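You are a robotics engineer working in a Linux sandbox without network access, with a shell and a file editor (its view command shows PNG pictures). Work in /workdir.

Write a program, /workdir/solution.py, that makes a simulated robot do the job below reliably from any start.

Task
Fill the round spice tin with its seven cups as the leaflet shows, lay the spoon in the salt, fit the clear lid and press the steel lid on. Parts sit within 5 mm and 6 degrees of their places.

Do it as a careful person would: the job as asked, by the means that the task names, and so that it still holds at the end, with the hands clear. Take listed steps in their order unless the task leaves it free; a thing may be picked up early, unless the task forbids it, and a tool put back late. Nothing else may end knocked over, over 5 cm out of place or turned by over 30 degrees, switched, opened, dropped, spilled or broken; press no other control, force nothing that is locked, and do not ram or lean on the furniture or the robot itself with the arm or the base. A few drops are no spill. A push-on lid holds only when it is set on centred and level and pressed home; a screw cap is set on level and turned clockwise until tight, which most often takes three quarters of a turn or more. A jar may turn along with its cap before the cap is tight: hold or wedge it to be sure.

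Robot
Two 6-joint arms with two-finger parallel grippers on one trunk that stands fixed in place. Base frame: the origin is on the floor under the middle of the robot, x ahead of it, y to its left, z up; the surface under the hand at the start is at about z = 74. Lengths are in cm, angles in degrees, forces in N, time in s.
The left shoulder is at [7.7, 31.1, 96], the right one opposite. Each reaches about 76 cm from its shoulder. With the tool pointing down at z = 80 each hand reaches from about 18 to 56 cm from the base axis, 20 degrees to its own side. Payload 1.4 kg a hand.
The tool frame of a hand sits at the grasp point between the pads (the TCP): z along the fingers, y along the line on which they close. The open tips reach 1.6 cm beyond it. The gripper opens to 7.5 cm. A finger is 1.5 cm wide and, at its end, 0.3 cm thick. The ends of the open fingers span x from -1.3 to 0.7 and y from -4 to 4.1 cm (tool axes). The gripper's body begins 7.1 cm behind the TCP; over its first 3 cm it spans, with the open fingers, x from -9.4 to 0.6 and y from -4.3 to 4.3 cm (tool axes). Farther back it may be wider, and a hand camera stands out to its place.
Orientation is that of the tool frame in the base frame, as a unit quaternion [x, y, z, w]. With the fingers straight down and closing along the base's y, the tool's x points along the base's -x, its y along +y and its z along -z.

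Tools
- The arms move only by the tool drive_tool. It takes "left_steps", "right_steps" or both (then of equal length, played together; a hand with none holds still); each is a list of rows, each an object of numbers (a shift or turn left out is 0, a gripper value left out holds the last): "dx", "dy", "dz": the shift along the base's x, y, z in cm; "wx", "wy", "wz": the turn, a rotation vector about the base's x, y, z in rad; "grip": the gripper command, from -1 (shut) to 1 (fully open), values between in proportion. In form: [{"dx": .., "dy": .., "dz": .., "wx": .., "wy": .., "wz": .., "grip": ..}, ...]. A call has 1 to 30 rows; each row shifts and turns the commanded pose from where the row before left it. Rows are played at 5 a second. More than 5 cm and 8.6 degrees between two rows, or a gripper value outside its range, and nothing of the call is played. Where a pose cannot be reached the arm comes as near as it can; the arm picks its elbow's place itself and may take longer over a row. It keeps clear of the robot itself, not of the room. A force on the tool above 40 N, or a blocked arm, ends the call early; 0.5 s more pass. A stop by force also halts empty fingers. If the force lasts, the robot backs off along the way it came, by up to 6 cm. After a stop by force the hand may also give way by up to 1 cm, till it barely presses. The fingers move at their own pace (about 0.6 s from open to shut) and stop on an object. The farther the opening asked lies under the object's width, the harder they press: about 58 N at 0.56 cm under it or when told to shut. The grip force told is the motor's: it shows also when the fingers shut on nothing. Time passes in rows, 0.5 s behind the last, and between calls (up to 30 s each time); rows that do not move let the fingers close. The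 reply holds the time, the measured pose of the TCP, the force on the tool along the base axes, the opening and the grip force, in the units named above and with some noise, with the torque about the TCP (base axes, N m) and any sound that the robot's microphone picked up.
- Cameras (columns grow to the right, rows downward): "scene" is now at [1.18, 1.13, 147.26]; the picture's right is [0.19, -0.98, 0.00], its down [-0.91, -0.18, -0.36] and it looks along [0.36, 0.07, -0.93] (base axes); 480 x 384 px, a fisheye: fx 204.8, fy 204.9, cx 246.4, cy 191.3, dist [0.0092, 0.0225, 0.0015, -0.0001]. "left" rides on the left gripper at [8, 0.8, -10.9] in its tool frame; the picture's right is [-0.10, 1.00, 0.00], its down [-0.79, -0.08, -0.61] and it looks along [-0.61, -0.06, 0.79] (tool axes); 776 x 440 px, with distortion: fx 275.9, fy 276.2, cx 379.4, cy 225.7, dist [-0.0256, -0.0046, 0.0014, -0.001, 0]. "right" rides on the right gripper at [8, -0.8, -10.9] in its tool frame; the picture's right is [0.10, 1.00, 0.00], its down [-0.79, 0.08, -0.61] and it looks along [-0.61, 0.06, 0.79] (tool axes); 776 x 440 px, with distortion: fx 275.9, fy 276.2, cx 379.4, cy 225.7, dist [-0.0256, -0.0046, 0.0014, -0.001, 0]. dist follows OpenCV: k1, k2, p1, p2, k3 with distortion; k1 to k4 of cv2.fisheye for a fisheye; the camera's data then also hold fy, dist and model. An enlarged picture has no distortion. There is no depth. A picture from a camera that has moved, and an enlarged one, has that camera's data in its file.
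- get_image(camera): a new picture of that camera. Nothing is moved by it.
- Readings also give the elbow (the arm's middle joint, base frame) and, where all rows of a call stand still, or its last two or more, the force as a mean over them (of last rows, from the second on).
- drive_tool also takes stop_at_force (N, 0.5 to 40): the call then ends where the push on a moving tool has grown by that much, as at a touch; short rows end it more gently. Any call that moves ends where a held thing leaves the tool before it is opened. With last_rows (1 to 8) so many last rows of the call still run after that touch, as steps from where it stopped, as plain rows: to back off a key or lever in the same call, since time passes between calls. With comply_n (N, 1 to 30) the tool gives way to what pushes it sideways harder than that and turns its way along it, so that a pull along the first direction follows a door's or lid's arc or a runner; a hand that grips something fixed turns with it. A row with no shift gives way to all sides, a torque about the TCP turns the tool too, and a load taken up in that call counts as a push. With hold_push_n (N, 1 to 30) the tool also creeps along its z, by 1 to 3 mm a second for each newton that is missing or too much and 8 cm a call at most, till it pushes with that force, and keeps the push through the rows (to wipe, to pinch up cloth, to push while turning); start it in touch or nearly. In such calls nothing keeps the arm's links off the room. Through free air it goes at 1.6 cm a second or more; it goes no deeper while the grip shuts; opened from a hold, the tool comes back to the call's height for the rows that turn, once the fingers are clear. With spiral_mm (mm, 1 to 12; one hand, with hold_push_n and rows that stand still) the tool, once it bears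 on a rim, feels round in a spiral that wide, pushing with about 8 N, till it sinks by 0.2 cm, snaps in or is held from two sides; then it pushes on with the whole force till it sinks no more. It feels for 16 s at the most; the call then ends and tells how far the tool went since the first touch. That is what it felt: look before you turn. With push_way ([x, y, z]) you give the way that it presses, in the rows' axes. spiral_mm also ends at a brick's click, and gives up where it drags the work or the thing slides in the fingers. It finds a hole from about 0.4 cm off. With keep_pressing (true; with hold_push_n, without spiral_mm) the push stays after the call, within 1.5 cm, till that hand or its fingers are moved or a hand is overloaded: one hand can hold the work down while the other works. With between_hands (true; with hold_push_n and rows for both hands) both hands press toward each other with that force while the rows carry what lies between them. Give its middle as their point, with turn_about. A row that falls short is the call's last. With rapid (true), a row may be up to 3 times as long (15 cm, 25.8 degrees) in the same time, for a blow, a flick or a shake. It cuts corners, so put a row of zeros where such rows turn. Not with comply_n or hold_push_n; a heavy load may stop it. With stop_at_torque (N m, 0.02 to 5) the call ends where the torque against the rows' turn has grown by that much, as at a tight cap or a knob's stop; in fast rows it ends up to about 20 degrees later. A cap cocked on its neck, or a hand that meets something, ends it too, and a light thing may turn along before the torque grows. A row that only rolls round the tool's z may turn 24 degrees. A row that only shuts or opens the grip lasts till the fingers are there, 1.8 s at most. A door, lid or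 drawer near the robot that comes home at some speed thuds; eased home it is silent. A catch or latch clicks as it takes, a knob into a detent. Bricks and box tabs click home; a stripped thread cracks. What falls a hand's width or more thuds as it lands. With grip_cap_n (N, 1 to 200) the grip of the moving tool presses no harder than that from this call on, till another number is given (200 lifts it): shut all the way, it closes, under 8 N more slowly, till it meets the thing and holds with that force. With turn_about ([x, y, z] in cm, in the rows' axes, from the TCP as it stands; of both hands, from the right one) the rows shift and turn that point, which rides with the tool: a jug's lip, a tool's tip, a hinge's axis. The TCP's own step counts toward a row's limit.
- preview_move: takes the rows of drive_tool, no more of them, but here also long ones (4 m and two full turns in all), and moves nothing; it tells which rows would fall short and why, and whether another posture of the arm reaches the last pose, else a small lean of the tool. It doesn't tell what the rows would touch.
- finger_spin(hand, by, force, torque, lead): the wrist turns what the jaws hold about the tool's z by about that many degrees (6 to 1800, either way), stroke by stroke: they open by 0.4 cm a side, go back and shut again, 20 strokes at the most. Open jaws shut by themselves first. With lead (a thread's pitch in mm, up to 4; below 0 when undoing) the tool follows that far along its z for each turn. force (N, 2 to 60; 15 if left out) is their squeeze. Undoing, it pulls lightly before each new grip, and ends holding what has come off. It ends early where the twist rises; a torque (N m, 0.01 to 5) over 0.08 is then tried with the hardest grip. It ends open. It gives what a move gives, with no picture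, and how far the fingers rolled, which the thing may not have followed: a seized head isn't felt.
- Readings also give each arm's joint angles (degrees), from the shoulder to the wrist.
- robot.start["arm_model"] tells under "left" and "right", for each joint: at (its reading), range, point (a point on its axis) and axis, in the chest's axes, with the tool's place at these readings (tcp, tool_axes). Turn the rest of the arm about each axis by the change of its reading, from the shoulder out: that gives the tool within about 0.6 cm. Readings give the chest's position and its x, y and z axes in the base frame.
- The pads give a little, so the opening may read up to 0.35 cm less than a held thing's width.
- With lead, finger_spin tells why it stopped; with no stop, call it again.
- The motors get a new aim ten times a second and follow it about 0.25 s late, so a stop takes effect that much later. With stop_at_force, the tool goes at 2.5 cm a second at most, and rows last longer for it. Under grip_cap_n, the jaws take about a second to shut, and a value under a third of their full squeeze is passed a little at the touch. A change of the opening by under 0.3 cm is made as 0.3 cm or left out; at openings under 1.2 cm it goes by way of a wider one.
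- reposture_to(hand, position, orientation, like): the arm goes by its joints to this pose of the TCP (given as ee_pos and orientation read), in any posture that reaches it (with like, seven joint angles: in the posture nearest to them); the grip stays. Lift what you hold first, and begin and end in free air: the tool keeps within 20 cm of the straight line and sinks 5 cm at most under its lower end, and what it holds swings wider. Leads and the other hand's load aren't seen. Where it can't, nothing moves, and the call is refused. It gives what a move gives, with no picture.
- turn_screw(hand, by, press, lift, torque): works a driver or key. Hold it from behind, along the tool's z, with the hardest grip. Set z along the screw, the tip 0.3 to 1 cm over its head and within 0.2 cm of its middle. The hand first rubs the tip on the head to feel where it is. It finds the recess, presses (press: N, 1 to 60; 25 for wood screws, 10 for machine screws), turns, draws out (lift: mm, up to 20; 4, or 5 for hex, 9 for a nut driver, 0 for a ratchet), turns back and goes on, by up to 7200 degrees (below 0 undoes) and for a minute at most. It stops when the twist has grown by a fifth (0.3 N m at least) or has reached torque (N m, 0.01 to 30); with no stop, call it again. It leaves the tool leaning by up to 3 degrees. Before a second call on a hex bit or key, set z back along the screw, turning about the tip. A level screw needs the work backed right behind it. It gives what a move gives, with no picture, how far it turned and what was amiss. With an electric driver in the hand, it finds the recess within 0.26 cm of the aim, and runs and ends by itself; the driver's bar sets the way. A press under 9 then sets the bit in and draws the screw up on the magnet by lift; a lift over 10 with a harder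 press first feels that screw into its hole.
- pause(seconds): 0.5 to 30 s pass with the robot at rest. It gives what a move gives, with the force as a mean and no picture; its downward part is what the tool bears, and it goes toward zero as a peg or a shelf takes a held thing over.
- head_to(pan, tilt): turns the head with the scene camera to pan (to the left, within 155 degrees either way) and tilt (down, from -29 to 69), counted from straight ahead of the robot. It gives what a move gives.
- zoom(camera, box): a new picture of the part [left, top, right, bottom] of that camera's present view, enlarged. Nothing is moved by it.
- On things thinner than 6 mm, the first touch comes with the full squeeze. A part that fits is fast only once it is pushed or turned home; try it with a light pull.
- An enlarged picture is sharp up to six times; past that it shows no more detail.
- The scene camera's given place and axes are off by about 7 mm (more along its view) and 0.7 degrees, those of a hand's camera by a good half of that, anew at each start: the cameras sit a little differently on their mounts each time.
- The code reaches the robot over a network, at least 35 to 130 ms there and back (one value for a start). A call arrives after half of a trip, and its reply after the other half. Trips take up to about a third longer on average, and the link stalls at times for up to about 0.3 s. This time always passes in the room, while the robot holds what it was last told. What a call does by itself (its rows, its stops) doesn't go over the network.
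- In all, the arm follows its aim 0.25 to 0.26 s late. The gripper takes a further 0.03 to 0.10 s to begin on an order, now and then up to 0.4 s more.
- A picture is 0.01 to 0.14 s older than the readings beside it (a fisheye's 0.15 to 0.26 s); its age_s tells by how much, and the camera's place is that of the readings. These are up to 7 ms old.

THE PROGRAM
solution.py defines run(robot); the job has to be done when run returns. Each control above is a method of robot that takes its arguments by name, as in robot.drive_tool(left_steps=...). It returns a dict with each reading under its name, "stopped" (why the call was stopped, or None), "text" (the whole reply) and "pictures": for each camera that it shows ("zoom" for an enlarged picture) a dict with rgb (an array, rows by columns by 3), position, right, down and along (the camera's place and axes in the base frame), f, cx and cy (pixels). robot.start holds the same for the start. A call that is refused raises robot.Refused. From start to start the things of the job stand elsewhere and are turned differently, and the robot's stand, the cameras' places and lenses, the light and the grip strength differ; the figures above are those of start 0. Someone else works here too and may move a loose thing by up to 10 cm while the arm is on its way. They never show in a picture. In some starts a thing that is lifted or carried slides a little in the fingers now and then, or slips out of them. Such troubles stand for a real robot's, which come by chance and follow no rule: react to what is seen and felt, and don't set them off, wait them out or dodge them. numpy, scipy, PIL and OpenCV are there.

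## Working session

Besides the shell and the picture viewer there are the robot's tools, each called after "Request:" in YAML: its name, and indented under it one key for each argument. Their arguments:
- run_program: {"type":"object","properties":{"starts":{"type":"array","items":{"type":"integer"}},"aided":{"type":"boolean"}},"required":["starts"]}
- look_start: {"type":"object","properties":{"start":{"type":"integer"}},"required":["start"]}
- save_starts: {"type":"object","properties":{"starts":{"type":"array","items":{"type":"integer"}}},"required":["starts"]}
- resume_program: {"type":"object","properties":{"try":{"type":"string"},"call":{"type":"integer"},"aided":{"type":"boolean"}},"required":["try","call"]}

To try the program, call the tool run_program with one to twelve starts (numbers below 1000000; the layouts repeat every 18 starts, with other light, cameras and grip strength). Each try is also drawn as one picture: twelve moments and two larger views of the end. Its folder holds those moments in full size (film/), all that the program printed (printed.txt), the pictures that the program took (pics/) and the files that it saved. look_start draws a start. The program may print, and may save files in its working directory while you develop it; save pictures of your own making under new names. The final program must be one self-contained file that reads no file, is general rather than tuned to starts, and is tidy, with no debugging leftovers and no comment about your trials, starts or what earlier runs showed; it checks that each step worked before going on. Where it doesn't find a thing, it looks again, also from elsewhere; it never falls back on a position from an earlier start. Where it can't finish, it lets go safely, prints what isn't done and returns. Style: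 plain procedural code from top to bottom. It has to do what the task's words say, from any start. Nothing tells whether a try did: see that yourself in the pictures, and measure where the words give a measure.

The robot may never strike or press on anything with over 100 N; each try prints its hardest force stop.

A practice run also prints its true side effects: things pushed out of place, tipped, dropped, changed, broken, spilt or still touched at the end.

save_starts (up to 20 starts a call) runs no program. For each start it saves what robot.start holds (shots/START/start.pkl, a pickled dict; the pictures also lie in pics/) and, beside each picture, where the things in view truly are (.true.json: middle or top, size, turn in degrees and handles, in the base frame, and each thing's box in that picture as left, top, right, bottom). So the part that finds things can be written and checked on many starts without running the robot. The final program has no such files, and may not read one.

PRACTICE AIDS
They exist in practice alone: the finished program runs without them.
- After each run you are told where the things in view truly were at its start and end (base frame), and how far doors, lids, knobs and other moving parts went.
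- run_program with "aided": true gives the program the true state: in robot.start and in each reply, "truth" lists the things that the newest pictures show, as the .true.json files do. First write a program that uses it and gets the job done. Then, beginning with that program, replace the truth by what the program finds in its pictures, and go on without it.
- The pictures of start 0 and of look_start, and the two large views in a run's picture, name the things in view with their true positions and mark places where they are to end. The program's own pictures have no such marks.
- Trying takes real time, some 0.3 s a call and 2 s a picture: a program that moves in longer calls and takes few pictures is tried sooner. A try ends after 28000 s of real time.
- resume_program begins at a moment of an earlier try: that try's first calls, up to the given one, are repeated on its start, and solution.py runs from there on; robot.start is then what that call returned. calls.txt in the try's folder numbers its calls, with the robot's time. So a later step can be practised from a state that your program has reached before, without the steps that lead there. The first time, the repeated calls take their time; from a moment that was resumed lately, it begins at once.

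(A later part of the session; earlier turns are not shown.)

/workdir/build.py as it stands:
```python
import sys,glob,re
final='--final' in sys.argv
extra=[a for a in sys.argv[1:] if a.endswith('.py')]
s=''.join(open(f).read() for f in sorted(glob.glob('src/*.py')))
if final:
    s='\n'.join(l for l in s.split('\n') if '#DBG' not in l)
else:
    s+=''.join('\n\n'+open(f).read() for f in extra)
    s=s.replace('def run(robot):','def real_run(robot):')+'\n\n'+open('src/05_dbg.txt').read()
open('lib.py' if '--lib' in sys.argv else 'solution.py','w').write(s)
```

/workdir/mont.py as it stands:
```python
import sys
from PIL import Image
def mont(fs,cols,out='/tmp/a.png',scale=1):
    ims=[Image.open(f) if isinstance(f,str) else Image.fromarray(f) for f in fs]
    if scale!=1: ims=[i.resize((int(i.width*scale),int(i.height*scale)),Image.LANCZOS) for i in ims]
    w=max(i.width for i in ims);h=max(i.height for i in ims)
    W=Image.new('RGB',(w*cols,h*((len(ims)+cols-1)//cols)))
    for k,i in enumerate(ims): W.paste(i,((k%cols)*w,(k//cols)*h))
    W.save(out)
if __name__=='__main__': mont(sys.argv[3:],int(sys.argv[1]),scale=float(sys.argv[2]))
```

Request:
run_program:
  starts: [90018,90019,90020,90021,90022,90023,90024,90025,90026,90027,90028,90029]

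```text
start 90018: the program ran to its end; ended at 1176 s after 1011 calls; force stops 0; side effects: none; picture: runs/039_start90018/film.png
truly, at the start (base frame, cm): round spice tin middle [43.5, -12.0, 77.4], turned -90.0 degrees; salt cup middle [27.2, 22.9, 76.8], turned -97.0 degrees; turmeric cup middle [37.8, 16.3, 76.8], turned 177.0 degrees; chilli cup middle [59.4, 26.2, 76.0], turned -12.0 degrees; fennel cup middle [49.0, 7.5, 76.8], turned -90.0 degrees; mustard cup middle [27.6, 31.8, 76.5], turned 11.0 degrees; coriander cup middle [49.8, 27.8, 76.8], turned -106.0 degrees; cumin cup middle [51.0, 17.7, 76.8], turned 158.0 degrees; little spice spoon middle [27.7, 3.9, 75.2], turned 149.0 degrees; clear inner lid middle [34.7, -56.6, 75.5], turned 24.0 degrees; spice tin lid middle [46.3, -33.1, 76.1], turned 89.0 degrees; square beech board middle [40.0, 16.5, 74.4], turned -90.0 degrees; grey drying mat middle [41.4, -41.5, 74.2], turned -91.0 degrees; spice tin leaflet middle [72.5, -15.3, 87.3], turned -88.0 degrees
truly, at the end (base frame, cm): round spice tin middle [43.6, -12.0, 77.4], turned -90.0 degrees; salt cup middle [43.7, -11.9, 76.3], turned -59.0 degrees; turmeric cup middle [49.4, -11.9, 76.3], turned 112.0 degrees; fennel cup middle [40.8, -7.2, 76.3], turned -13.0 degrees; mustard cup middle [37.9, -12.1, 76.3], turned -83.0 degrees; cumin cup middle [46.6, -17.0, 76.3], turned -70.0 degrees; little spice spoon middle [43.7, -12.0, 76.9], turned -89.0 degrees; spice tin lid middle [43.6, -12.0, 81.4], turned 25.0 degrees; grey drying mat middle [41.4, -41.5, 74.2], turned -91.0 degrees
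Done.

start 90019: the program ran to its end; ended at 1401 s after 1085 calls; force stops 0; side effects: none; picture: runs/039_start90019/film.png
truly, at the start (base frame, cm): round spice tin middle [49.1, -12.8, 77.4], turned -84.0 degrees; salt cup middle [34.3, 18.3, 76.5], turned -48.0 degrees; turmeric cup middle [47.7, 31.9, 76.5], turned 2.0 degrees; chilli cup middle [66.3, 16.6, 76.4], turned -93.0 degrees; fennel cup middle [59.0, 7.5, 76.8], turned -90.0 degrees; mustard cup middle [57.6, 28.3, 76.8], turned -31.0 degrees; coriander cup middle [50.7, 19.7, 76.8], turned 88.0 degrees; cumin cup middle [59.0, 16.5, 76.8], turned -90.0 degrees; little spice spoon middle [40.2, 5.7, 75.2], turned -105.0 degrees; clear inner lid middle [47.0, -58.9, 75.5], turned -140.0 degrees; spice tin lid middle [53.7, -33.9, 76.1], turned -179.0 degrees; grey drying mat middle [52.9, -44.2, 74.2], turned -92.0 degrees; square beech board middle [50.0, 16.5, 74.4], turned -90.0 degrees
truly, at the end (base frame, cm): round spice tin middle [49.1, -12.8, 77.4], turned -84.0 degrees; salt cup middle [49.1, -12.9, 76.3], turned -88.0 degrees; turmeric cup middle [54.9, -12.8, 76.3], turned -65.0 degrees; fennel cup middle [46.3, -7.9, 76.3], turned -162.0 degrees; coriander cup middle [46.3, -17.7, 76.3], turned 137.0 degrees; cumin cup middle [52.1, -17.7, 76.3], turned 165.0 degrees; little spice spoon middle [49.1, -13.1, 76.9], turned -89.0 degrees; spice tin lid middle [49.1, -12.8, 81.4], turned -159.0 degrees; grey drying mat middle [52.9, -44.2, 74.2], turned -92.0 degrees
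Done.

start 90020: the program ran to its end; ended at 1127 s after 915 calls; force stops 0; side effects: none; picture: runs/039_start90020/film.png
truly, at the start (base frame, cm): round spice tin middle [53.5, -2.0, 77.4], turned -90.0 degrees; salt cup middle [50.0, 17.5, 76.8], turned -90.0 degrees; turmeric cup middle [41.0, 26.5, 76.8], turned -90.0 degrees; chilli cup middle [59.0, 35.5, 76.8], turned -90.0 degrees; fennel cup middle [59.0, 17.5, 76.8], turned -90.0 degrees; mustard cup middle [52.9, 43.3, 76.0], turned -12.0 degrees; coriander cup middle [41.3, 40.3, 76.8], turned -9.0 degrees; cumin cup middle [63.4, 27.3, 76.8], turned -18.0 degrees; little spice spoon middle [39.7, 12.4, 75.0], turned 157.0 degrees; clear inner lid middle [39.8, -49.3, 75.5], turned 8.0 degrees; spice tin lid middle [54.7, -24.9, 76.1], turned 91.0 degrees; grey drying mat middle [50.1, -33.4, 74.2], turned -89.0 degrees; square beech board middle [50.0, 26.5, 74.4], turned -90.0 degrees
truly, at the end (base frame, cm): round spice tin middle [53.5, -1.9, 77.4], turned -90.0 degrees; salt cup middle [53.5, -2.0, 76.3], turned -103.0 degrees; turmeric cup middle [59.5, -2.0, 76.3], turned -146.0 degrees; fennel cup middle [50.5, 2.9, 76.3], turned -135.0 degrees; mustard cup middle [47.8, -2.1, 76.3], turned -34.0 degrees; coriander cup middle [50.7, -6.8, 76.3], turned -59.0 degrees; cumin cup middle [56.4, -7.0, 76.3], turned -75.0 degrees; little spice spoon middle [53.4, -2.0, 76.9], turned -90.0 degrees; clear inner lid middle [53.5, -2.0, 79.3], turned 89.0 degrees; spice tin lid middle [53.5, -1.9, 81.4], turned 111.0 degrees
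Done.

start 90021: the program ran to its end; ended at 1030 s after 915 calls; force stops 0; side effects: none; picture: runs/039_start90021/film.png
truly, at the start (base frame, cm): round spice tin middle [43.5, -2.0, 77.4], turned -90.0 degrees; salt cup middle [40.0, 17.5, 76.8], turned -90.0 degrees; turmeric cup middle [29.5, 27.7, 76.8], turned 2.0 degrees; chilli cup middle [58.4, 36.9, 76.0], turned -141.0 degrees; fennel cup middle [49.0, 17.5, 76.8], turned -90.0 degrees; mustard cup middle [37.0, 41.7, 76.5], turned 172.0 degrees; coriander cup middle [27.7, 42.9, 76.4], turned -69.0 degrees; cumin cup middle [58.4, 24.2, 76.0], turned 138.0 degrees; little spice spoon middle [34.4, 17.5, 75.2], turned -90.0 degrees; clear inner lid middle [37.0, -46.0, 75.5], turned 67.0 degrees; spice tin lid middle [42.9, -24.3, 76.1], turned 86.0 degrees; square beech board middle [40.0, 26.5, 74.4], turned -90.0 degrees; grey drying mat middle [37.6, -32.5, 74.2], turned -94.0 degrees
truly, at the end (base frame, cm): round spice tin middle [43.5, -2.0, 77.4], turned -90.0 degrees; salt cup middle [43.4, -2.2, 76.3], turned -115.0 degrees; turmeric cup middle [49.2, -1.9, 76.3], turned 66.0 degrees; fennel cup middle [40.8, 2.9, 76.3], turned -135.0 degrees; mustard cup middle [37.9, -2.0, 76.3], turned 158.0 degrees; coriander cup middle [40.6, -6.9, 76.3], turned -44.0 degrees; cumin cup middle [46.6, -7.0, 76.3], turned 67.0 degrees; little spice spoon middle [43.4, -2.2, 76.9], turned -88.0 degrees; clear inner lid middle [43.6, -2.0, 79.3], turned 133.0 degrees; spice tin lid middle [43.5, -2.0, 81.4], turned 112.0 degrees; grey drying mat middle [37.6, -32.5, 74.2], turned -94.0 degrees; square beech board middle [40.0, 26.5, 74.4], turned -90.0 degrees
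Done.

start 90022: the program ran to its end; ended at 1027 s after 834 calls; force stops 0; side effects: none; picture: runs/039_start90022/film.png
truly, at the start (base frame, cm): round spice tin middle [43.5, -7.0, 77.4], turned -90.0 degrees; salt cup middle [25.2, 21.7, 76.6], turned 74.0 degrees; turmeric cup middle [49.9, 37.2, 76.5], turned -21.0 degrees; chilli cup middle [56.2, 28.6, 76.4], turned -114.0 degrees; fennel cup middle [49.0, 12.5, 76.8], turned -90.0 degrees; mustard cup middle [30.2, 32.1, 76.8], turned -147.0 degrees; coriander cup middle [38.8, 21.2, 76.8], turned 44.0 degrees; cumin cup middle [57.4, 14.9, 76.0], turned -79.0 degrees; little spice spoon middle [30.2, 6.4, 75.0], turned -117.0 degrees; clear inner lid middle [30.8, -51.6, 75.5], turned 17.0 degrees; spice tin lid middle [44.8, -28.9, 76.1], turned 94.0 degrees; square beech board middle [40.0, 21.5, 74.4], turned -90.0 degrees; grey drying mat middle [40.7, -37.7, 74.2], turned -86.0 degrees
truly, at the end (base frame, cm): round spice tin middle [43.5, -6.9, 77.4], turned -90.0 degrees; salt cup middle [43.4, -7.0, 76.3], turned -42.0 degrees; turmeric cup middle [49.4, -6.9, 76.3], turned -49.0 degrees; fennel cup middle [40.7, -2.1, 76.3], turned -104.0 degrees; mustard cup middle [37.8, -6.9, 76.3], turned 179.0 degrees; coriander cup middle [40.8, -11.9, 76.3], turned -4.0 degrees; cumin cup middle [46.5, -11.9, 76.3], turned -143.0 degrees; little spice spoon middle [43.4, -7.1, 76.9], turned -91.0 degrees; spice tin lid middle [43.5, -6.9, 81.4], turned 119.0 degrees; grey drying mat middle [40.7, -37.7, 74.2], turned -86.0 degrees
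Done.

start 90023: the program ran to its end; ended at 1462 s after 1117 calls; force stops 3, the hardest at 40 N; side effects: none; picture: runs/039_start90023/film.png
truly, at the start (base frame, cm): round spice tin middle [51.3, -13.3, 77.4], turned -85.0 degrees; salt cup middle [39.3, 0.8, 76.5], turned 168.0 degrees; turmeric cup middle [38.3, 19.4, 76.8], turned 0.0 degrees; chilli cup middle [65.1, 26.8, 76.6], turned -36.0 degrees; fennel cup middle [59.0, 7.5, 76.8], turned -90.0 degrees; mustard cup middle [39.8, 29.1, 76.8], turned 52.0 degrees; coriander cup middle [49.7, 20.9, 76.8], turned 39.0 degrees; cumin cup middle [66.2, 16.0, 76.4], turned 127.0 degrees; little spice spoon middle [50.5, 9.7, 75.2], turned -30.0 degrees; clear inner lid middle [52.4, -57.7, 75.5], turned -178.0 degrees; spice tin lid middle [57.1, -37.8, 76.1], turned 81.0 degrees; grey drying mat middle [51.0, -45.4, 74.2], turned -99.0 degrees; square beech board middle [50.0, 16.5, 74.4], turned -90.0 degrees
truly, at the end (base frame, cm): round spice tin middle [51.4, -13.2, 77.4], turned -85.0 degrees; salt cup middle [51.3, -13.2, 76.3], turned 144.0 degrees; turmeric cup middle [57.1, -13.4, 76.3], turned -66.0 degrees; chilli cup middle [54.3, -8.3, 76.3], turned -56.0 degrees; mustard cup middle [45.7, -13.3, 76.3], turned -8.0 degrees; little spice spoon middle [51.1, -13.3, 76.9], turned -86.0 degrees; clear inner lid middle [51.4, -13.3, 79.3], turned -128.0 degrees; spice tin lid middle [51.4, -13.2, 81.4], turned 111.0 degrees; grey drying mat middle [51.0, -45.4, 74.2], turned -99.0 degrees
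Done.

start 90024: the program ran to its end; ended at 1378 s after 1115 calls; force stops 0; side effects: none; picture: runs/039_start90024/film.png
truly, at the start (base frame, cm): round spice tin middle [51.7, -24.2, 77.4], turned -88.0 degrees; salt cup middle [50.0, -2.5, 76.8], turned -90.0 degrees; turmeric cup middle [41.0, 6.5, 76.8], turned -90.0 degrees; chilli cup middle [68.3, 16.8, 76.0], turned -66.0 degrees; fennel cup middle [59.0, -2.5, 76.8], turned -90.0 degrees; mustard cup middle [58.5, 4.7, 76.8], turned -100.0 degrees; coriander cup middle [51.9, 12.9, 76.8], turned -103.0 degrees; cumin cup middle [68.9, 7.4, 76.0], turned 161.0 degrees; little spice spoon middle [44.4, -8.1, 74.7], turned -1.0 degrees; clear inner lid middle [50.5, -69.1, 75.5], turned 147.0 degrees; spice tin lid middle [56.0, -46.8, 76.1], turned 178.0 degrees; square beech board middle [50.0, 6.5, 74.4], turned -90.0 degrees
truly, at the end (base frame, cm): round spice tin middle [52.2, -24.2, 77.4], turned -88.0 degrees; salt cup middle [52.1, -24.2, 76.3], turned -115.0 degrees; turmeric cup middle [58.0, -24.1, 76.3], turned -150.0 degrees; fennel cup middle [49.3, -19.1, 76.3], turned -30.0 degrees; mustard cup middle [46.4, -24.2, 76.3], turned -146.0 degrees; coriander cup middle [49.4, -29.2, 76.3], turned -142.0 degrees; little spice spoon middle [52.1, -24.3, 76.9], turned -91.0 degrees; spice tin lid middle [52.2, -24.2, 81.4], turned -152.0 degrees; grey drying mat middle [52.6, -58.9, 74.2], turned -94.0 degrees
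Done.

start 90025: the program ran to its end; ended at 1305 s after 1018 calls; force stops 0; side effects: none; picture: runs/039_start90025/film.png
truly, at the start (base frame, cm): round spice tin middle [50.5, -23.7, 77.4], turned -90.0 degrees; salt cup middle [49.9, -0.6, 76.8], turned -90.0 degrees; turmeric cup middle [38.6, 10.6, 76.8], turned -172.0 degrees; chilli cup middle [70.3, 12.7, 76.0], turned -151.0 degrees; fennel cup middle [63.2, 1.5, 76.8], turned -180.0 degrees; mustard cup middle [38.2, 21.0, 76.8], turned -169.0 degrees; coriander cup middle [50.4, 12.9, 76.8], turned -56.0 degrees; cumin cup middle [58.9, 8.4, 76.8], turned -90.0 degrees; little spice spoon middle [43.1, -4.7, 75.2], turned -128.0 degrees; clear inner lid middle [41.9, -71.8, 75.5], turned 173.0 degrees; spice tin lid middle [53.1, -49.2, 76.1], turned 21.0 degrees
truly, at the end (base frame, cm): round spice tin middle [50.6, -23.7, 77.4], turned -90.0 degrees; salt cup middle [50.6, -23.7, 76.3], turned -120.0 degrees; turmeric cup middle [56.2, -23.7, 76.3], turned 123.0 degrees; fennel cup middle [47.8, -18.9, 76.3], turned 84.0 degrees; mustard cup middle [44.9, -23.7, 76.3], turned -173.0 degrees; coriander cup middle [47.7, -28.5, 76.3], turned -7.0 degrees; cumin cup middle [53.3, -28.5, 76.3], turned 121.0 degrees; little spice spoon middle [50.5, -23.5, 76.9], turned -92.0 degrees; spice tin lid middle [50.6, -23.7, 81.4], turned 46.0 degrees
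Done.

start 90026: the program ran to its end; ended at 1521 s after 1300 calls; force stops 0; side effects: none; picture: runs/039_start90026/film.png
truly, at the start (base frame, cm): round spice tin middle [42.0, -10.3, 77.4], turned -91.0 degrees; salt cup middle [40.0, 12.5, 76.8], turned -90.0 degrees; turmeric cup middle [28.5, 21.2, 76.8], turned 93.0 degrees; chilli cup middle [58.5, 21.7, 76.0], turned -122.0 degrees; fennel cup middle [49.0, 12.5, 76.8], turned -90.0 degrees; mustard cup middle [37.6, 22.9, 76.8], turned 61.0 degrees; coriander cup middle [46.5, 30.6, 76.8], turned -142.0 degrees; cumin cup middle [49.0, 21.5, 76.8], turned -90.0 degrees; little spice spoon middle [30.2, 11.2, 75.2], turned -76.0 degrees; clear inner lid middle [30.6, -53.3, 75.5], turned 88.0 degrees; spice tin lid middle [46.0, -32.2, 76.1], turned 92.0 degrees; square beech board middle [40.0, 21.5, 74.4], turned -90.0 degrees; grey drying mat middle [41.4, -40.9, 74.2], turned -88.0 degrees; spice tin leaflet middle [74.0, -9.1, 87.3], turned -99.0 degrees
truly, at the end (base frame, cm): round spice tin middle [42.2, -10.5, 77.4], turned -91.0 degrees; salt cup middle [42.4, -10.7, 76.3], turned -112.0 degrees; turmeric cup middle [47.9, -10.7, 76.3], turned 125.0 degrees; fennel cup middle [39.4, -5.6, 76.3], turned -126.0 degrees; mustard cup middle [36.5, -10.6, 76.3], turned 73.0 degrees; cumin cup middle [45.0, -15.6, 76.3], turned -144.0 degrees; little spice spoon middle [42.3, -10.7, 76.9], turned -92.0 degrees; spice tin lid middle [42.2, -10.5, 81.4], turned -148.0 degrees; grey drying mat middle [41.4, -40.9, 74.2], turned -88.0 degrees
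Done.

start 90027: the program ran to its end; ended at 1287 s after 1013 calls; force stops 0; side effects: none; picture: runs/039_start90027/film.png
truly, at the start (base frame, cm): round spice tin middle [48.5, -7.0, 77.4], turned -90.0 degrees; salt cup middle [40.9, 6.8, 76.7], turned -108.0 degrees; turmeric cup middle [36.0, 21.5, 76.8], turned -90.0 degrees; chilli cup middle [54.2, 27.2, 76.8], turned -143.0 degrees; fennel cup middle [61.6, 14.1, 76.3], turned 88.0 degrees; mustard cup middle [33.2, 37.5, 76.4], turned -119.0 degrees; coriander cup middle [51.1, 37.5, 76.4], turned 55.0 degrees; cumin cup middle [64.9, 25.6, 76.0], turned -87.0 degrees; little spice spoon middle [31.0, 15.2, 74.9], turned 48.0 degrees; clear inner lid middle [40.9, -55.5, 75.5], turned -106.0 degrees; spice tin lid middle [43.2, -30.8, 76.1], turned -147.0 degrees; square beech board middle [45.0, 21.5, 74.4], turned -90.0 degrees
truly, at the end (base frame, cm): round spice tin middle [48.8, -7.1, 77.4], turned -89.0 degrees; salt cup middle [48.8, -7.0, 76.3], turned 154.0 degrees; turmeric cup middle [54.6, -7.0, 76.3], turned -163.0 degrees; mustard cup middle [43.1, -7.1, 76.3], turned -149.0 degrees; coriander cup middle [45.9, -12.0, 76.3], turned -2.0 degrees; little spice spoon middle [48.7, -7.0, 76.9], turned -90.0 degrees; spice tin lid middle [48.8, -7.1, 81.4], turned -117.0 degrees; grey drying mat middle [45.0, -38.1, 74.2], turned -90.0 degrees
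Done.

start 90028: the program ran to its end; ended at 1126 s after 934 calls; force stops 0; side effects: none; picture: runs/039_start90028/film.png
truly, at the start (base frame, cm): round spice tin middle [35.4, -14.4, 77.4], turned -83.0 degrees; salt cup middle [32.6, 1.7, 76.6], turned -6.0 degrees; turmeric cup middle [23.1, 15.4, 76.8], turned 154.0 degrees; chilli cup middle [44.0, 25.5, 76.8], turned -90.0 degrees; fennel cup middle [44.0, 7.5, 76.8], turned -90.0 degrees; mustard cup middle [25.4, 29.8, 76.8], turned -132.0 degrees; coriander cup middle [34.1, 23.0, 76.8], turned 94.0 degrees; cumin cup middle [44.0, 16.5, 76.8], turned -90.0 degrees; little spice spoon middle [20.1, 3.9, 75.0], turned 152.0 degrees; clear inner lid middle [28.7, -58.4, 75.5], turned 85.0 degrees; spice tin lid middle [41.6, -40.2, 76.1], turned 82.0 degrees; square beech board middle [35.0, 16.5, 74.4], turned -90.0 degrees; spice tin leaflet middle [69.3, -15.4, 87.3], turned -96.0 degrees; grey drying mat middle [35.7, -47.9, 74.2], turned -98.0 degrees
truly, at the end (base frame, cm): round spice tin middle [35.5, -14.4, 77.4], turned -83.0 degrees; salt cup middle [35.6, -14.5, 76.3], turned -113.0 degrees; turmeric cup middle [41.3, -14.4, 76.3], turned -5.0 degrees; chilli cup middle [38.4, -9.4, 76.3], turned -34.0 degrees; fennel cup middle [32.7, -9.3, 76.3], turned -16.0 degrees; mustard cup middle [29.7, -14.4, 76.3], turned -42.0 degrees; coriander cup middle [32.6, -19.3, 76.3], turned 127.0 degrees; cumin cup middle [38.3, -19.4, 76.3], turned -144.0 degrees; little spice spoon middle [35.5, -14.7, 76.9], turned -90.0 degrees; spice tin lid middle [35.5, -14.4, 81.4], turned 162.0 degrees; grey drying mat middle [35.7, -47.9, 74.2], turned -98.0 degrees
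Done.

start 90029: the program ran to its end; ended at 1276 s after 1018 calls; force stops 0; side effects: none; picture: runs/039_start90029/film.png
truly, at the start (base frame, cm): round spice tin middle [42.2, -7.8, 77.4], turned -90.0 degrees; salt cup middle [45.1, 13.9, 76.8], turned 178.0 degrees; turmeric cup middle [30.4, 37.0, 76.5], turned 118.0 degrees; chilli cup middle [55.4, 28.9, 76.5], turned 22.0 degrees; fennel cup middle [59.2, 17.0, 76.0], turned -157.0 degrees; mustard cup middle [44.2, 38.4, 76.0], turned 91.0 degrees; coriander cup middle [31.3, 20.5, 76.8], turned -26.0 degrees; cumin cup middle [49.0, 21.5, 76.8], turned -90.0 degrees; little spice spoon middle [32.8, 11.5, 75.2], turned -128.0 degrees; clear inner lid middle [41.3, -52.6, 75.5], turned 168.0 degrees; spice tin lid middle [46.3, -30.6, 76.1], turned 93.0 degrees; square beech board middle [40.0, 21.5, 74.4], turned -90.0 degrees; grey drying mat middle [42.0, -39.3, 74.2], turned -87.0 degrees
truly, at the end (base frame, cm): round spice tin middle [42.2, -7.8, 77.4], turned -90.0 degrees; salt cup middle [42.3, -7.9, 76.3], turned 157.0 degrees; turmeric cup middle [48.1, -7.8, 76.3], turned 30.0 degrees; chilli cup middle [45.3, -2.8, 76.3], turned 50.0 degrees; fennel cup middle [39.4, -2.9, 76.3], turned 120.0 degrees; mustard cup middle [36.6, -7.8, 76.3], turned 75.0 degrees; coriander cup middle [39.4, -13.0, 76.3], turned -149.0 degrees; cumin cup middle [45.0, -12.7, 76.3], turned -153.0 degrees; little spice spoon middle [42.3, -7.9, 76.9], turned -91.0 degrees; clear inner lid middle [42.4, -7.8, 79.3], turned 12.0 degrees; spice tin lid middle [42.2, -7.8, 81.4], turned 104.0 degrees; grey drying mat middle [42.0, -39.3, 74.2], turned -87.0 degrees
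Done.
```

```bash
cd /workdir && ls runs/039_start90023 | head; head -5 runs/039_start90023/calls.txt | cut -c1-200; grep -n -i -E "stop|force" runs/039_start90023/calls.txt | cut -c1-220 | head -20; cat runs/039_start90023/printed.txt | head
```

```text
calls.txt
film
film.png
pics
printed.txt
solution.py
1 3.4 s drive_tool
2 5.0 s drive_tool
3 8.4 s drive_tool
4 10.1 s drive_tool
5 11.2 s head_to
Done.
```

View /workdir/runs/039_start90023/film.png

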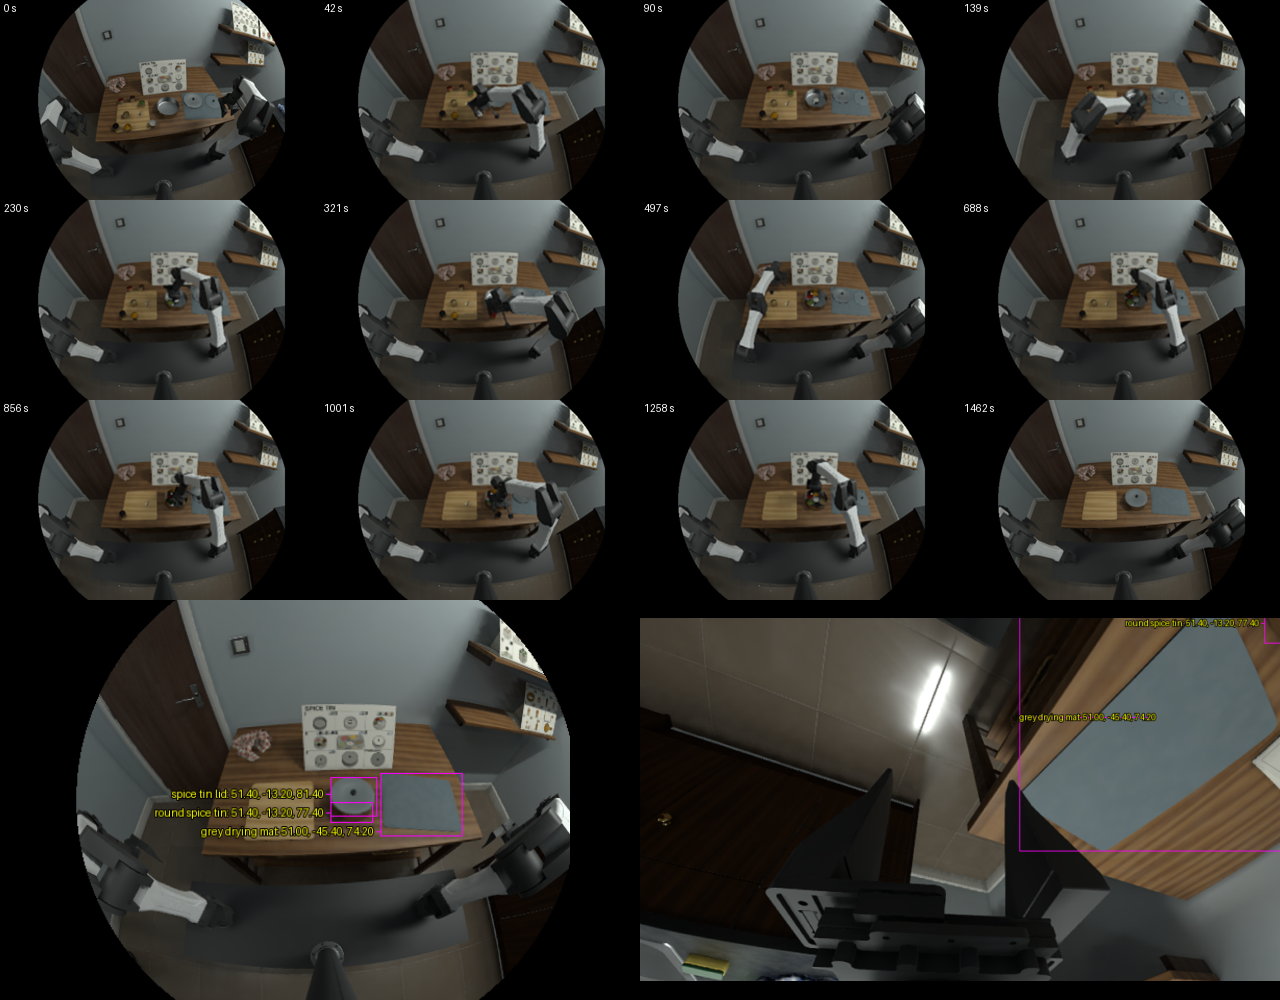

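```bash
cd /workdir && python3 build.py
```

```text
(no output)
```

Request:
run_program:
  starts: [90023,90026]

```text
start 90023: the program ran to its end; ended at 1595 s after 1231 calls; force stops 0; side effects: none; picture: runs/040_start90023/film.png
truly, at the start (base frame, cm): round spice tin middle [51.3, -13.3, 77.4], turned -85.0 degrees; salt cup middle [39.3, 0.8, 76.5], turned 168.0 degrees; turmeric cup middle [38.3, 19.4, 76.8], turned 0.0 degrees; chilli cup middle [65.1, 26.8, 76.6], turned -36.0 degrees; fennel cup middle [59.0, 7.5, 76.8], turned -90.0 degrees; mustard cup middle [39.8, 29.1, 76.8], turned 52.0 degrees; coriander cup middle [49.7, 20.9, 76.8], turned 39.0 degrees; cumin cup middle [66.2, 16.0, 76.4], turned 127.0 degrees; little spice spoon middle [50.5, 9.7, 75.2], turned -30.0 degrees; clear inner lid middle [52.4, -57.7, 75.5], turned -178.0 degrees; spice tin lid middle [57.1, -37.8, 76.1], turned 81.0 degrees; grey drying mat middle [51.0, -45.4, 74.2], turned -99.0 degrees; square beech board middle [50.0, 16.5, 74.4], turned -90.0 degrees
truly, at the end (base frame, cm): round spice tin middle [51.3, -13.4, 77.4], turned -84.0 degrees; salt cup middle [51.5, -13.3, 76.3], turned 147.0 degrees; turmeric cup middle [56.9, -13.3, 76.3], turned -71.0 degrees; chilli cup middle [54.4, -8.6, 76.3], turned -72.0 degrees; mustard cup middle [45.7, -13.4, 76.3], turned 2.0 degrees; little spice spoon middle [51.6, -13.2, 76.9], turned -90.0 degrees; clear inner lid middle [51.4, -13.3, 79.3], turned -123.0 degrees; spice tin lid middle [51.3, -13.4, 81.4], turned 111.0 degrees; grey drying mat middle [51.0, -45.4, 74.2], turned -99.0 degrees
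Done.

start 90026: the program ran to its end; ended at 1137 s after 949 calls; force stops 0; side effects: none; picture: runs/040_start90026/film.png
truly, at the start (base frame, cm): round spice tin middle [42.0, -10.3, 77.4], turned -91.0 degrees; salt cup middle [40.0, 12.5, 76.8], turned -90.0 degrees; turmeric cup middle [28.5, 21.2, 76.8], turned 93.0 degrees; chilli cup middle [58.5, 21.7, 76.0], turned -122.0 degrees; fennel cup middle [49.0, 12.5, 76.8], turned -90.0 degrees; mustard cup middle [37.6, 22.9, 76.8], turned 61.0 degrees; coriander cup middle [46.5, 30.6, 76.8], turned -142.0 degrees; cumin cup middle [49.0, 21.5, 76.8], turned -90.0 degrees; little spice spoon middle [30.2, 11.2, 75.2], turned -76.0 degrees; clear inner lid middle [30.6, -53.3, 75.5], turned 88.0 degrees; spice tin lid middle [46.0, -32.2, 76.1], turned 92.0 degrees; square beech board middle [40.0, 21.5, 74.4], turned -90.0 degrees; grey drying mat middle [41.4, -40.9, 74.2], turned -88.0 degrees; spice tin leaflet middle [74.0, -9.1, 87.3], turned -99.0 degrees
truly, at the end (base frame, cm): round spice tin middle [42.0, -10.3, 77.4], turned -91.0 degrees; salt cup middle [42.0, -10.5, 76.3], turned -114.0 degrees; turmeric cup middle [47.8, -10.5, 76.3], turned 173.0 degrees; fennel cup middle [39.2, -5.4, 76.3], turned -140.0 degrees; mustard cup middle [36.2, -10.3, 76.3], turned 74.0 degrees; cumin cup middle [44.9, -15.5, 76.3], turned -152.0 degrees; little spice spoon middle [42.1, -10.4, 76.9], turned -91.0 degrees; spice tin lid middle [42.0, -10.3, 81.4], turned -148.0 degrees; grey drying mat middle [41.4, -40.9, 74.2], turned -88.0 degrees
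Done.
```

```bash
cd /workdir && python3 build.py --final && cmp solution.py old/final_v2.py && echo final-restored; ls runs/039_start90023/pics | wc -l; ls runs/039_start90023/pics | head -8; ls runs/039_start90023/pics | tail -4; ls runs/039_start90023/film | head -30; python3 - <<'E'
L=[l.split() for l in open('/workdir/runs/039_start90023/calls.txt')]
print(set(' '.join(l[3:]) for l in L))
out=[];i=0
# compress: runs of the same call
while i<len(L):
    j=i
    while j<len(L) and L[j][3]==L[i][3]: j+=1
    out.append((L[i][3][0],j-i,L[i][0],L[i][1])); i=j
s=''
for k,n,c,t in out:
    if k=='z' and n>=8: s+='\n[%s @%s] SURVEY '%(c,t)
    else: s+='%s%d '%(k,n)
print(s)
E
```

```text
final-restored
726
000_left.json
000_left.png
000_right.json
000_right.png
000_scene.json
000_scene.png
009_scene.json
009_scene.png
984_zoom.json
984_zoom.png
987_zoom.json
987_zoom.png
00_0s.png
01_42s.png
02_90s.png
03_139s.png
04_230s.png
05_321s.png
06_497s.png
07_688s.png
08_856s.png
09_1001s.png
10_1258s.png
11_1462s.png
{'pause', 'get_image', 'zoom', 'head_to', 'drive_tool'}
d4 h1 p1 g1 
[8 @12.6] SURVEY d2 z2 d5 z1 d2 z1 d9 z1 d1 z2 d3 z2 d2 z2 d3 z1 d3 z1 d11 
[70 @93.0] SURVEY d2 z2 d4 z1 d3 z1 d10 z1 d13 
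[115 @156.9] SURVEY d2 z2 d4 z1 d2 z1 d1 z1 d10 z1 d1 z2 d3 z2 d2 z2 d3 z2 d3 z1 d4 z1 d5 z1 d11 
[191 @241.7] SURVEY d2 z2 d4 z1 d2 z1 d2 z1 d10 z2 d13 
[239 @309.1] SURVEY d2 z2 d4 z1 d2 z1 d1 z1 d10 z1 d1 z2 d3 z2 d2 z2 d3 z1 d3 z1 d12 
[304 @383.8] SURVEY d2 z2 d4 z1 d3 z1 d1 z1 d2 z1 d10 z1 d1 z2 d3 z2 d2 z2 d3 z2 d3 z1 d3 z1 d5 z1 d12 
[384 @474.6] SURVEY d2 z2 d5 z2 d13 
[416 @515.6] SURVEY d2 z2 d4 z1 d2 z1 d15 
[451 @564.4] SURVEY d2 z1 d3 z1 d1 z1 d14 z2 d13 
[497 @636.0] SURVEY d2 z1 d4 z1 d3 z1 d10 z1 d1 z2 d3 z2 d2 z2 d2 z2 d3 z1 d5 z1 d3 z1 d2 z1 d11 
[572 @719.7] SURVEY d1 z1 d4 z1 d2 z1 d10 z1 d13 
[614 @783.5] SURVEY d2 z1 d4 z1 d2 z1 d2 z1 d10 z1 d1 z2 d3 z2 d3 z2 d2 z2 d4 z2 d3 z1 d1 z1 d3 z1 d5 z1 d11 
[697 @873.1] SURVEY d1 z1 d4 z1 d2 z1 d16 
[731 @918.6] SURVEY d1 z1 d5 z1 d2 z1 d10 z1 d13 
[774 @985.4] SURVEY d2 z1 d4 z1 d2 z1 d10 z1 d1 z2 d3 z2 d1 z2 d2 z2 d3 z1 d2 z1 d3 z1 d11 
[841 @1063.7] SURVEY d2 z1 d1 z1 d5 z1 d2 z1 d15 z1 d15 
[902 @1170.7] SURVEY d2 z1 d5 z1 d5 z1 d2 z1 d2 z1 d14 z1 d1 z2 d5 z2 d2 z2 d3 z1 d2 z1 d2 z1 d10 
[980 @1294.0] SURVEY d1 z1 d5 z1 d2 z1 d1 z1 d10 z1 d1 z2 d2 z2 d3 z1 d6 z1 d10 
[1048 @1370.0] SURVEY d1 z1 d4 z1 d3 z1 d3 z1 d10 z1 d1 z1 d1 z1 d5 z1 d3 z1 d8 z1 d11 z1 
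```

```bash
cd /workdir && grep -E "====|STOPPED|NOT SEEN|FALLBACK|TIN AGAIN|PRESS|FELT" runs/040_start90023/log.txt | sed -E 's/ +/ /g' | cut -c1-190
```

```text
 10.1 v1 ==== salt cup right pitch 15 yaw 0 w 5.4 [0.22 0. 0.73] room 0.60 [38.61 0.33 78.4 ] 44 -> [ 50.64 -13.43 78.6 ] 20 TIN
 101.4 v18 ==== fennel cup left pitch 30 yaw 0 w 5.4 [-0.35 0. 0.82] room 0.60 [58.46 7.47 78.8 ] -25 -> [ 36.35 -10.42 78. ] -50 STOP
 167.0 v24 ==== fennel cup right pitch 30 yaw 0 w 5.4 [-0.7 0. 0.82] room 0.58 [37.07 -9.92 78. ] 25 -> [47.8 -8.48 78.6 ] 110 TIN
 259.7 v45 ==== chilli cup left pitch 50 yaw 0 w 5.4 [-0.94 0. 1.02] room 0.55 [65.24 26.97 78.4 ] -5 -> [36.26 -6.39 78. ] -50 STOP
 292.5 v49 STOPPED stopped in row 2 (left hand): the held thing left the tool; the commanded pose is now the measured one [-4.4, 0.8, 1.5]
 308.0 v50 ==== chilli cup left pitch 50 yaw 0 w 5.4 [-0.24 0. 1.02] room 0.20 [65.91 26.8 78.4 ] -5 -> [36.25 -6.38 78. ] -50 STOP
 373.8 v56 ==== chilli cup right pitch 35 yaw 0 w 5.4 [-0.07 0. 0.86] room 0.38 [37.62 -5.92 78. ] 35 -> [53.59 -8.42 78.6 ] 50 TIN
 452.6 v72 ==== turmeric cup right pitch 35 yaw 0 w 5.4 [-0.07 0. 0.86] room 0.37 [37.65 19.52 78.8 ] 55 -> [ 56.42 -13.55 78.6 ] -15 TIN
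 535.4 v88 ==== turmeric cup right pitch 25 yaw 0 w 4.0 [0.04 0. 0.97] room 0.58 [ 56.54 -13.63 78.3 ] 0 -> [ 56.37 -13.41 78.3 ] 0 TIN
 600.9 v97 ==== cumin cup left pitch 50 yaw 0 w 5.4 [-0.94 0. 1.02] room 0.58 [66.02 16.01 78.4 ] -15 -> [ 36.26 -14.42 78. ] -55 STOP
 623.6 v100 NOT SEEN 0.28 [-0.12 -0.01 -0. ]
 628.1 v102 NOT SEEN 0.36 [ 0.02 -0.64 0.08]
 628.1 v103 NOT SEEN 0.36 [-0.4 -0.6 0.39]
 639.5 v104 ==== cumin cup left pitch 55 yaw 0 w 5.4 [-0.64 0. 1.08] room -0.06 [74.19 12.65 78. ] -15 -> [ 36.19 -14.39 78. ] -55 STOP
 690.8 v108 ==== cumin cup left pitch 55 yaw 0 w 5.4 [-0.64 0. 1.08] room -0.54 [74.19 12.65 78. ] -15 -> [ 53.46 -18.37 78.6 ] -15 TIN
 781.9 v127 ==== salt cup right pitch 15 yaw 0 w 4.0 [-0.02 0. 0.92] room 0.60 [ 50.71 -13.19 78.3 ] 85 -> [ 50.58 -13.55 78.3 ] 85 TIN
 846.4 v136 ==== turmeric cup right pitch 35 yaw 0 w 4.0 [0.11 0. 1.03] room 0.57 [ 56.48 -13.3 78.3 ] -15 -> [ 56.3 -13.54 78.3 ] -15 TIN
 907.6 v144 ==== coriander cup left pitch 30 yaw 0 w 5.4 [-0.7 0. 0.82] room 0.58 [49.07 20.99 78.8 ] -10 -> [ 36.17 -18.38 78. ] -60 STOP
 973.2 v149 ==== coriander cup right pitch 5 yaw 0 w 5.4 [0.37 0. 0.7 ] room 0.39 [ 37.02 -17.6 78. ] 20 -> [ 47.71 -18.51 78.6 ] 45 TIN
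1049.7 v167 ==== mustard cup left pitch 25 yaw 0 w 5.4 [-0.28 0. 0.78] room 0.60 [39.18 29.35 78.8 ] 0 -> [ 36.22 -14.43 78. ] -35 STOP
1114.5 v172 ==== mustard cup right pitch 10 yaw 0 w 5.4 [-0.41 0. 0.71] room 0.25 [ 36.75 -13.6 78. ] 15 -> [ 44.86 -13.55 78.6 ] 0 TIN
1216.1 v189 ==== little spice spoon left pitch 25 yaw 0 w 0.8 [1.99 0. 0.17] room 0.50 [48.86 10.28 75.65] -29 -> [ 36.2 -10.38 74.9 ] -110 STOP
1242.4 v193 FELT -0.05 [-0.72 0.51 1. ] [-2.8, 0.8, 4.0]
1321.0 v196 ==== little spice spoon right pitch 5 yaw -180 w 0.8 [-2.19 0. 1.29] room 0.34 [36.43 -9.19 74.85] -110 -> [ 50.65 -12.26 77.35] -90 TIN
1360.5 v200 FELT 0.16 [-0.22 -0.71 1. ] [-1.1, -1.6, 4.7]
1417.1 v210 ==== clear inner lid right pitch 25 yaw 0 w 2.0 [0.25 0. 2.14] room 0.60 [ 51.44 -57.84 74.6 ] -30 -> [ 50.5 -13.52 78.7 ] 30 TIN
1498.8 v224 ==== spice tin lid right pitch 20 yaw 0 w 2.0 [0.22 0. 2.21] room 0.60 [ 56.27 -37.94 75.68] -10 -> [ 50.64 -13.57 81.25] 20 TIN
1568.9 v235 PRESS 8 [2.1, 1.6, 8.2] [-0.14 0.07 0.33]
1572.3 v235 PRESS 12 [-0.2, 0.4, 11.6] [-0.11 0.09 0.29]
1578.5 v235 PRESS 2 [-3.5, -0.2, 5.0] [-0.1 0.03 0.38]
```

```bash
cd /workdir && awk '$1>=600 && $1<=745' runs/040_start90023/log.txt | grep -vE "standing| cups " | sed -E 's/ +/ /g' | cut -c1-170 | head -90; cat show.py
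```

```text
 600.9 v96 gap 7.50 7.46 0.10 [-0.5, 2.1, 0.0]
 600.9 v97 SURVEY [ 50.62 -13.4 80.8 ] 0.87 sal [0.09 0.09] 0.63 fen [ 0.04 -0. ] 0.84 chi [ 0.17 -0.17] 0.92 tur [ 0.04 -0.02] 0.82
 600.9 v97 ==== cumin cup left pitch 50 yaw 0 w 5.4 [-0.94 0. 1.02] room 0.58 [66.02 16.01 78.4 ] -15 -> [ 36.26 -14.42 78. ] -55 STOP
 614.5 v98 fingers left [-0.62 0.25 0.72] [0.47]
 614.5 v99 fix [-3.17 2.11 -2.21] [-6.24 -8.53 1.05] cover 0.43
 616.9 v99 gap 7.50 7.46 0.10 [2.2, -0.1, 0.7]
 621.2 v99 go 4 [ 2.92 -1.37 1.89] 3.32
 622.0 v99 creep [ 0.97 -0.46 0.58] [ 0.5 0.5 -3.7]
 622.8 v99 creep [ 1.95 -0.9 1.18] [ 0.7 -0.6 -3. ]
 623.6 v99 creep [ 2.92 -1.36 1.76] [ 0.9 0.2 -2.7]
 623.6 v100 NOT SEEN 0.28 [-0.12 -0.01 -0. ]
 623.6 v101 fix [-0.29 0.37 0.12] [-6.73 -1.12 1.21] cover 0.40
 623.6 v101 stage 3.50 3.80 est [62.8 17.85 80.11]
 628.1 v101 go 4 [ 3.06 -1.84 1.04] 3.60
 628.1 v102 NOT SEEN 0.36 [ 0.02 -0.64 0.08]
 628.1 v103 NOT SEEN 0.36 [-0.4 -0.6 0.39]
 639.5 v103 gap 7.50 7.46 0.10 [1.3, 0.2, 0.6]
 639.5 v104 SURVEY [ 50.62 -13.41 80.8 ] 0.88 sal [0.08 0.09] 0.63 fen [0.03 0.01] 0.85 chi [ 0.17 -0.16] 0.92 tur [ 0.01 -0.01] 0.83
 639.5 v104 ==== cumin cup left pitch 55 yaw 0 w 5.4 [-0.64 0. 1.08] room -0.06 [74.19 12.65 78. ] -15 -> [ 36.19 -14.39 78. ] -55 STOP
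 654.7 v105 fix [-0.65 0.73 -0.82] [ 1.5 4.31 -0. ] cover 0.92
 656.6 v105 gap 7.50 7.46 0.10 [0.9, 0.5, 0.5]
 657.6 v105 go 1 [-0.01 0.39 -0.11] 0.39
 658.9 v105 creep [ 0.07 -0.01 0.25] [ 2.6 -0.9 -0.1]
 659.9 v105 creep [-0.08 0.15 -0.62] [-0.5 0.6 1.8]
 661.1 v105 creep [0.01 0.07 0.43] [0.3 0.2 0.9]
 661.1 v106 fix [ 0.17 -0.3 -0.09] [ 0.03 -0.14 0. ] cover 0.93
 661.1 v106 stage 3.50 0.47 est [74.38 12.25 81.08]
 663.4 v106 go 2 [-0.19 -0.04 -0.18] 0.21
 663.4 v107 fix [ 0.03 -0.03 -0.07] [-0.08 0.03 -0. ] cover 0.90
 663.4 v107 stage 3.50 0.30 est [74.48 12.64 81.68]
 664.6 v107 go 1 [ 0.13 0.05 -0.13] 0.15
 665.6 v107 creep [-0.15 0.02 -0.88] [-4.4 0. 1.1]
 666.9 v107 creep [-0.07 -0.01 -0.03] [ 1.2 -0.4 0.5]
 667.9 v107 creep [-0.13 -0.01 0.13] [-3. 1.2 0.4]
 667.9 v107 stage 1.60 0.14 est [74.33 12.66 79.48]
 669.1 v107 creep [0.07 0.02 0.47] [-4.5 0.9 0.9]
 670.1 v107 creep [0.03 0. 0.45] [ 2.7 -0.5 -0.1]
 671.1 v107 creep [0.32 0.02 0.64] [ 4.3 -0.7 -2.3]
 672.1 v107 creep [-0.09 0.08 0.08] [-0.7 0.1 -1.4]
 673.1 v107 creep [-0.12 -0.1 -0.06] [ 8.7 -2.2 -1.7]
 674.1 v107 creep [-0.06 0.16 -0.25] [ 3.5 -1. -1.2]
 675.4 v107 creep [ 0.05 -0.01 0.16] [-0.5 -0.2 -1.2]
 676.6 v107 creep [ 0.09 0.04 -0.18] [-10.6 2.7 0. ]
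 677.8 v107 creep [-0.06 -0.15 -0.39] [ 0.5 -0.1 -1.5]
 679.0 v107 creep [-0.01 0.18 -0.7 ] [13. -3.4 -1.2]
 690.8 v107 gap 7.50 7.46 0.00 [0.6, 0.8, 0.8]
 690.8 v108 SURVEY [ 50.6 -13.4 80.8] 0.88 sal [0.09 0.08] 0.63 fen [0.04 0. ] 0.85 chi [ 0.17 -0.15] 0.92 tur [ 0.03 -0. ] 0.82
 690.8 v108 ==== cumin cup left pitch 55 yaw 0 w 5.4 [-0.64 0. 1.08] room -0.54 [74.19 12.65 78. ] -15 -> [ 53.46 -18.37 78.6 ] -15 TIN
 705.5 v109 fix [-0.95 0.75 -0.87] [1.57 4.34 0. ] cover 0.93
 707.4 v109 gap 7.50 7.46 0.10 [4.3, -1.7, 0.3]
 708.4 v109 go 1 [-0.11 0.19 -0.87] 0.41
 709.6 v109 creep [-0.04 -0.05 -0.46] [-3.2 1.6 1.1]
 710.9 v109 creep [ 0.2 -0.1 0.47] [-4. 0.7 0.9]
 712.1 v109 creep [ 0. 0.21 -0.01] [14.2 -3.4 -1.6]
 712.1 v110 fix [ 0.47 -0.12 -0.1 ] [-0.06 -0.12 -0. ] cover 0.88
 712.1 v110 stage 3.50 0.54 est [74.67 12.39 81.39]
 713.5 v110 go 1 [ 0.07 -0.02 0.31] 0.14
 713.5 v111 fix [-0.03 -0.12 0.05] [-0.02 0.02 -0. ] cover 0.90
 713.5 v111 stage 3.50 0.17 est [74.12 12.52 81.27]
 713.5 v111 go 0 [0.06 0.13 0. ] 0.14
 715.0 v111 creep [-0.06 0.07 0.08] [ 6.3 -0.8 -0.2]
 716.2 v111 creep [-0.06 0.05 -0.07] [-14.5 4.4 2.3]
 716.2 v111 stage 1.60 0.08 est [74.25 12.6 79.68]
 717.2 v111 creep [ 0.03 -0. -0.12] [-3.3 0.2 0.7]
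 718.2 v111 creep [-0.1 0.21 -0.17] [ 9.5 -2.1 -1.7]
 719.4 v111 creep [ 0.09 -0.17 0.51] [-0.6 1.3 0.6]
 722.7 v111 gap 0 5.19 16.40 [-3.7, 0.8, 0.3]
 723.7 v111 creep [0.03 0. 0.4 ] [-0.5 0.4 -0.8]
 724.7 v111 creep [ 0.16 -0.06 0.5 ] [ 5. -0.8 -2.4]
 725.7 v111 creep [ 0.11 0.14 -0.06] [ 2.5 -0.1 -1.8]
 726.9 v111 creep [-0.07 -0.04 -0.05] [-11. 2.6 0.3]
 727.9 v111 creep [ 0.11 0.06 -0.3 ] [ 4.2 -0.8 -0.6]
 729.1 v111 creep [-0.03 0. -0.32] [-8.2 2.4 -0.4]
 729.1 v112 held [-0.58 -0.03 -0.26] [-0.06 -4.87 0. ] cover 0.52 5.19
 729.1 v113 held [-0.79 -0.09 -0.01] [ 0. -4.81 0. ] cover 0.56 5.19
 735.9 v114 fix [ 0.19 1.36 -1.29] [ 4.56 2.31 -0.91] cover 0.70
 735.9 v115 held [-0.61 0.03 -0.23] [-0.6 -4.8 -0. ] cover 0.47 5.19
 735.9 v116 held [-1.12 0.05 0.39] [-0.41 -4.8 0. ] cover 0.51 5.19
 735.9 v116 room now -0.22 short 1.15 -15.00
 739.8 v116 go 2 [-0.09 0.09 -0.19] 0.15
 741.0 v116 creep [ 0.08 -0.15 0.49] [ 9.1 -13.3 -1.6]
 742.2 v116 creep [ 0.06 -0.03 0.25] [ 2.8 -3.7 -0.9]
 742.2 v117 fix [-0.05 -0.01 -0.41] [-0.38 0.14 0.12] cover 0.73
 742.2 v118 held [-0.45 -0.03 -0.42] [-0.31 -4.8 0. ] cover 0.43 5.19
 742.2 v119 held [-0.92 -0. 0.2 ] [-0.98 -4.81 0. ] cover 0.52 5.19
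 742.2 v119 stage 7.40 0.25 est [ 53.43 -18.33 85.09]
 744.1 v119 go 1 [ 0.02 0.09 -0.16] 0.11
 744.1 v120 fix [ 0.05 0.01 -0. ] [ 0.16 0.11 -0.02] cover 0.75
 744.1 v121 held [-0.6 0. -0.24] [ 0.16 -4.82 -0. ] cover 0.47 5.19
 744.1 v122 held [-0.95 0.07 0.17] [-0.17 -4.87 -0. ] cover 0.50 5.19
import sys,pickle,cv2,numpy as np,glob
from mont import mont
def load(run):
    V=pickle.load(open(glob.glob(f'runs/{run}')[-1]+'/views.pkl','rb'))
    for v in V: v['rgb']=cv2.imdecode(v['jpg'],1)
    return V
def draw(v,label='',marks=True,W=640,H=480):
    im=(255*(v['rgb']/255.)**0.7).astype(np.uint8); k=min(W/im.shape[1],H/im.shape[0])
    im=cv2.resize(im,None,fx=k,fy=k,interpolation=cv2.INTER_AREA if k<1 else cv2.INTER_CUBIC)
    if marks:
      for px,good in v.get('marks',[]):
        for p,g in zip(px+v['middle'],good):
            if np.abs(p).max()<5000: cv2.circle(im,tuple(np.round((p+.5)*k-.5).astype(int)),1,(0,255,0) if g else (255,0,255),-1)
    cv2.putText(im,label,(4,16),0,0.6,(255,255,0),2)
    return im
if __name__=='__main__':
    V=load(sys.argv[1]); cols=int(sys.argv[2]); W=1560//cols
    ids=[]
    for a in sys.argv[3:]:
        if a=='n': continue
        ids+=list(range(int(a.split('-')[0]),int(a.split('-')[-1])+1))
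    mont([draw(V[i-1],f'v{i}','n' not in sys.argv,W,int(W*.7)) for i in ids if i<=len(V)],cols)
```

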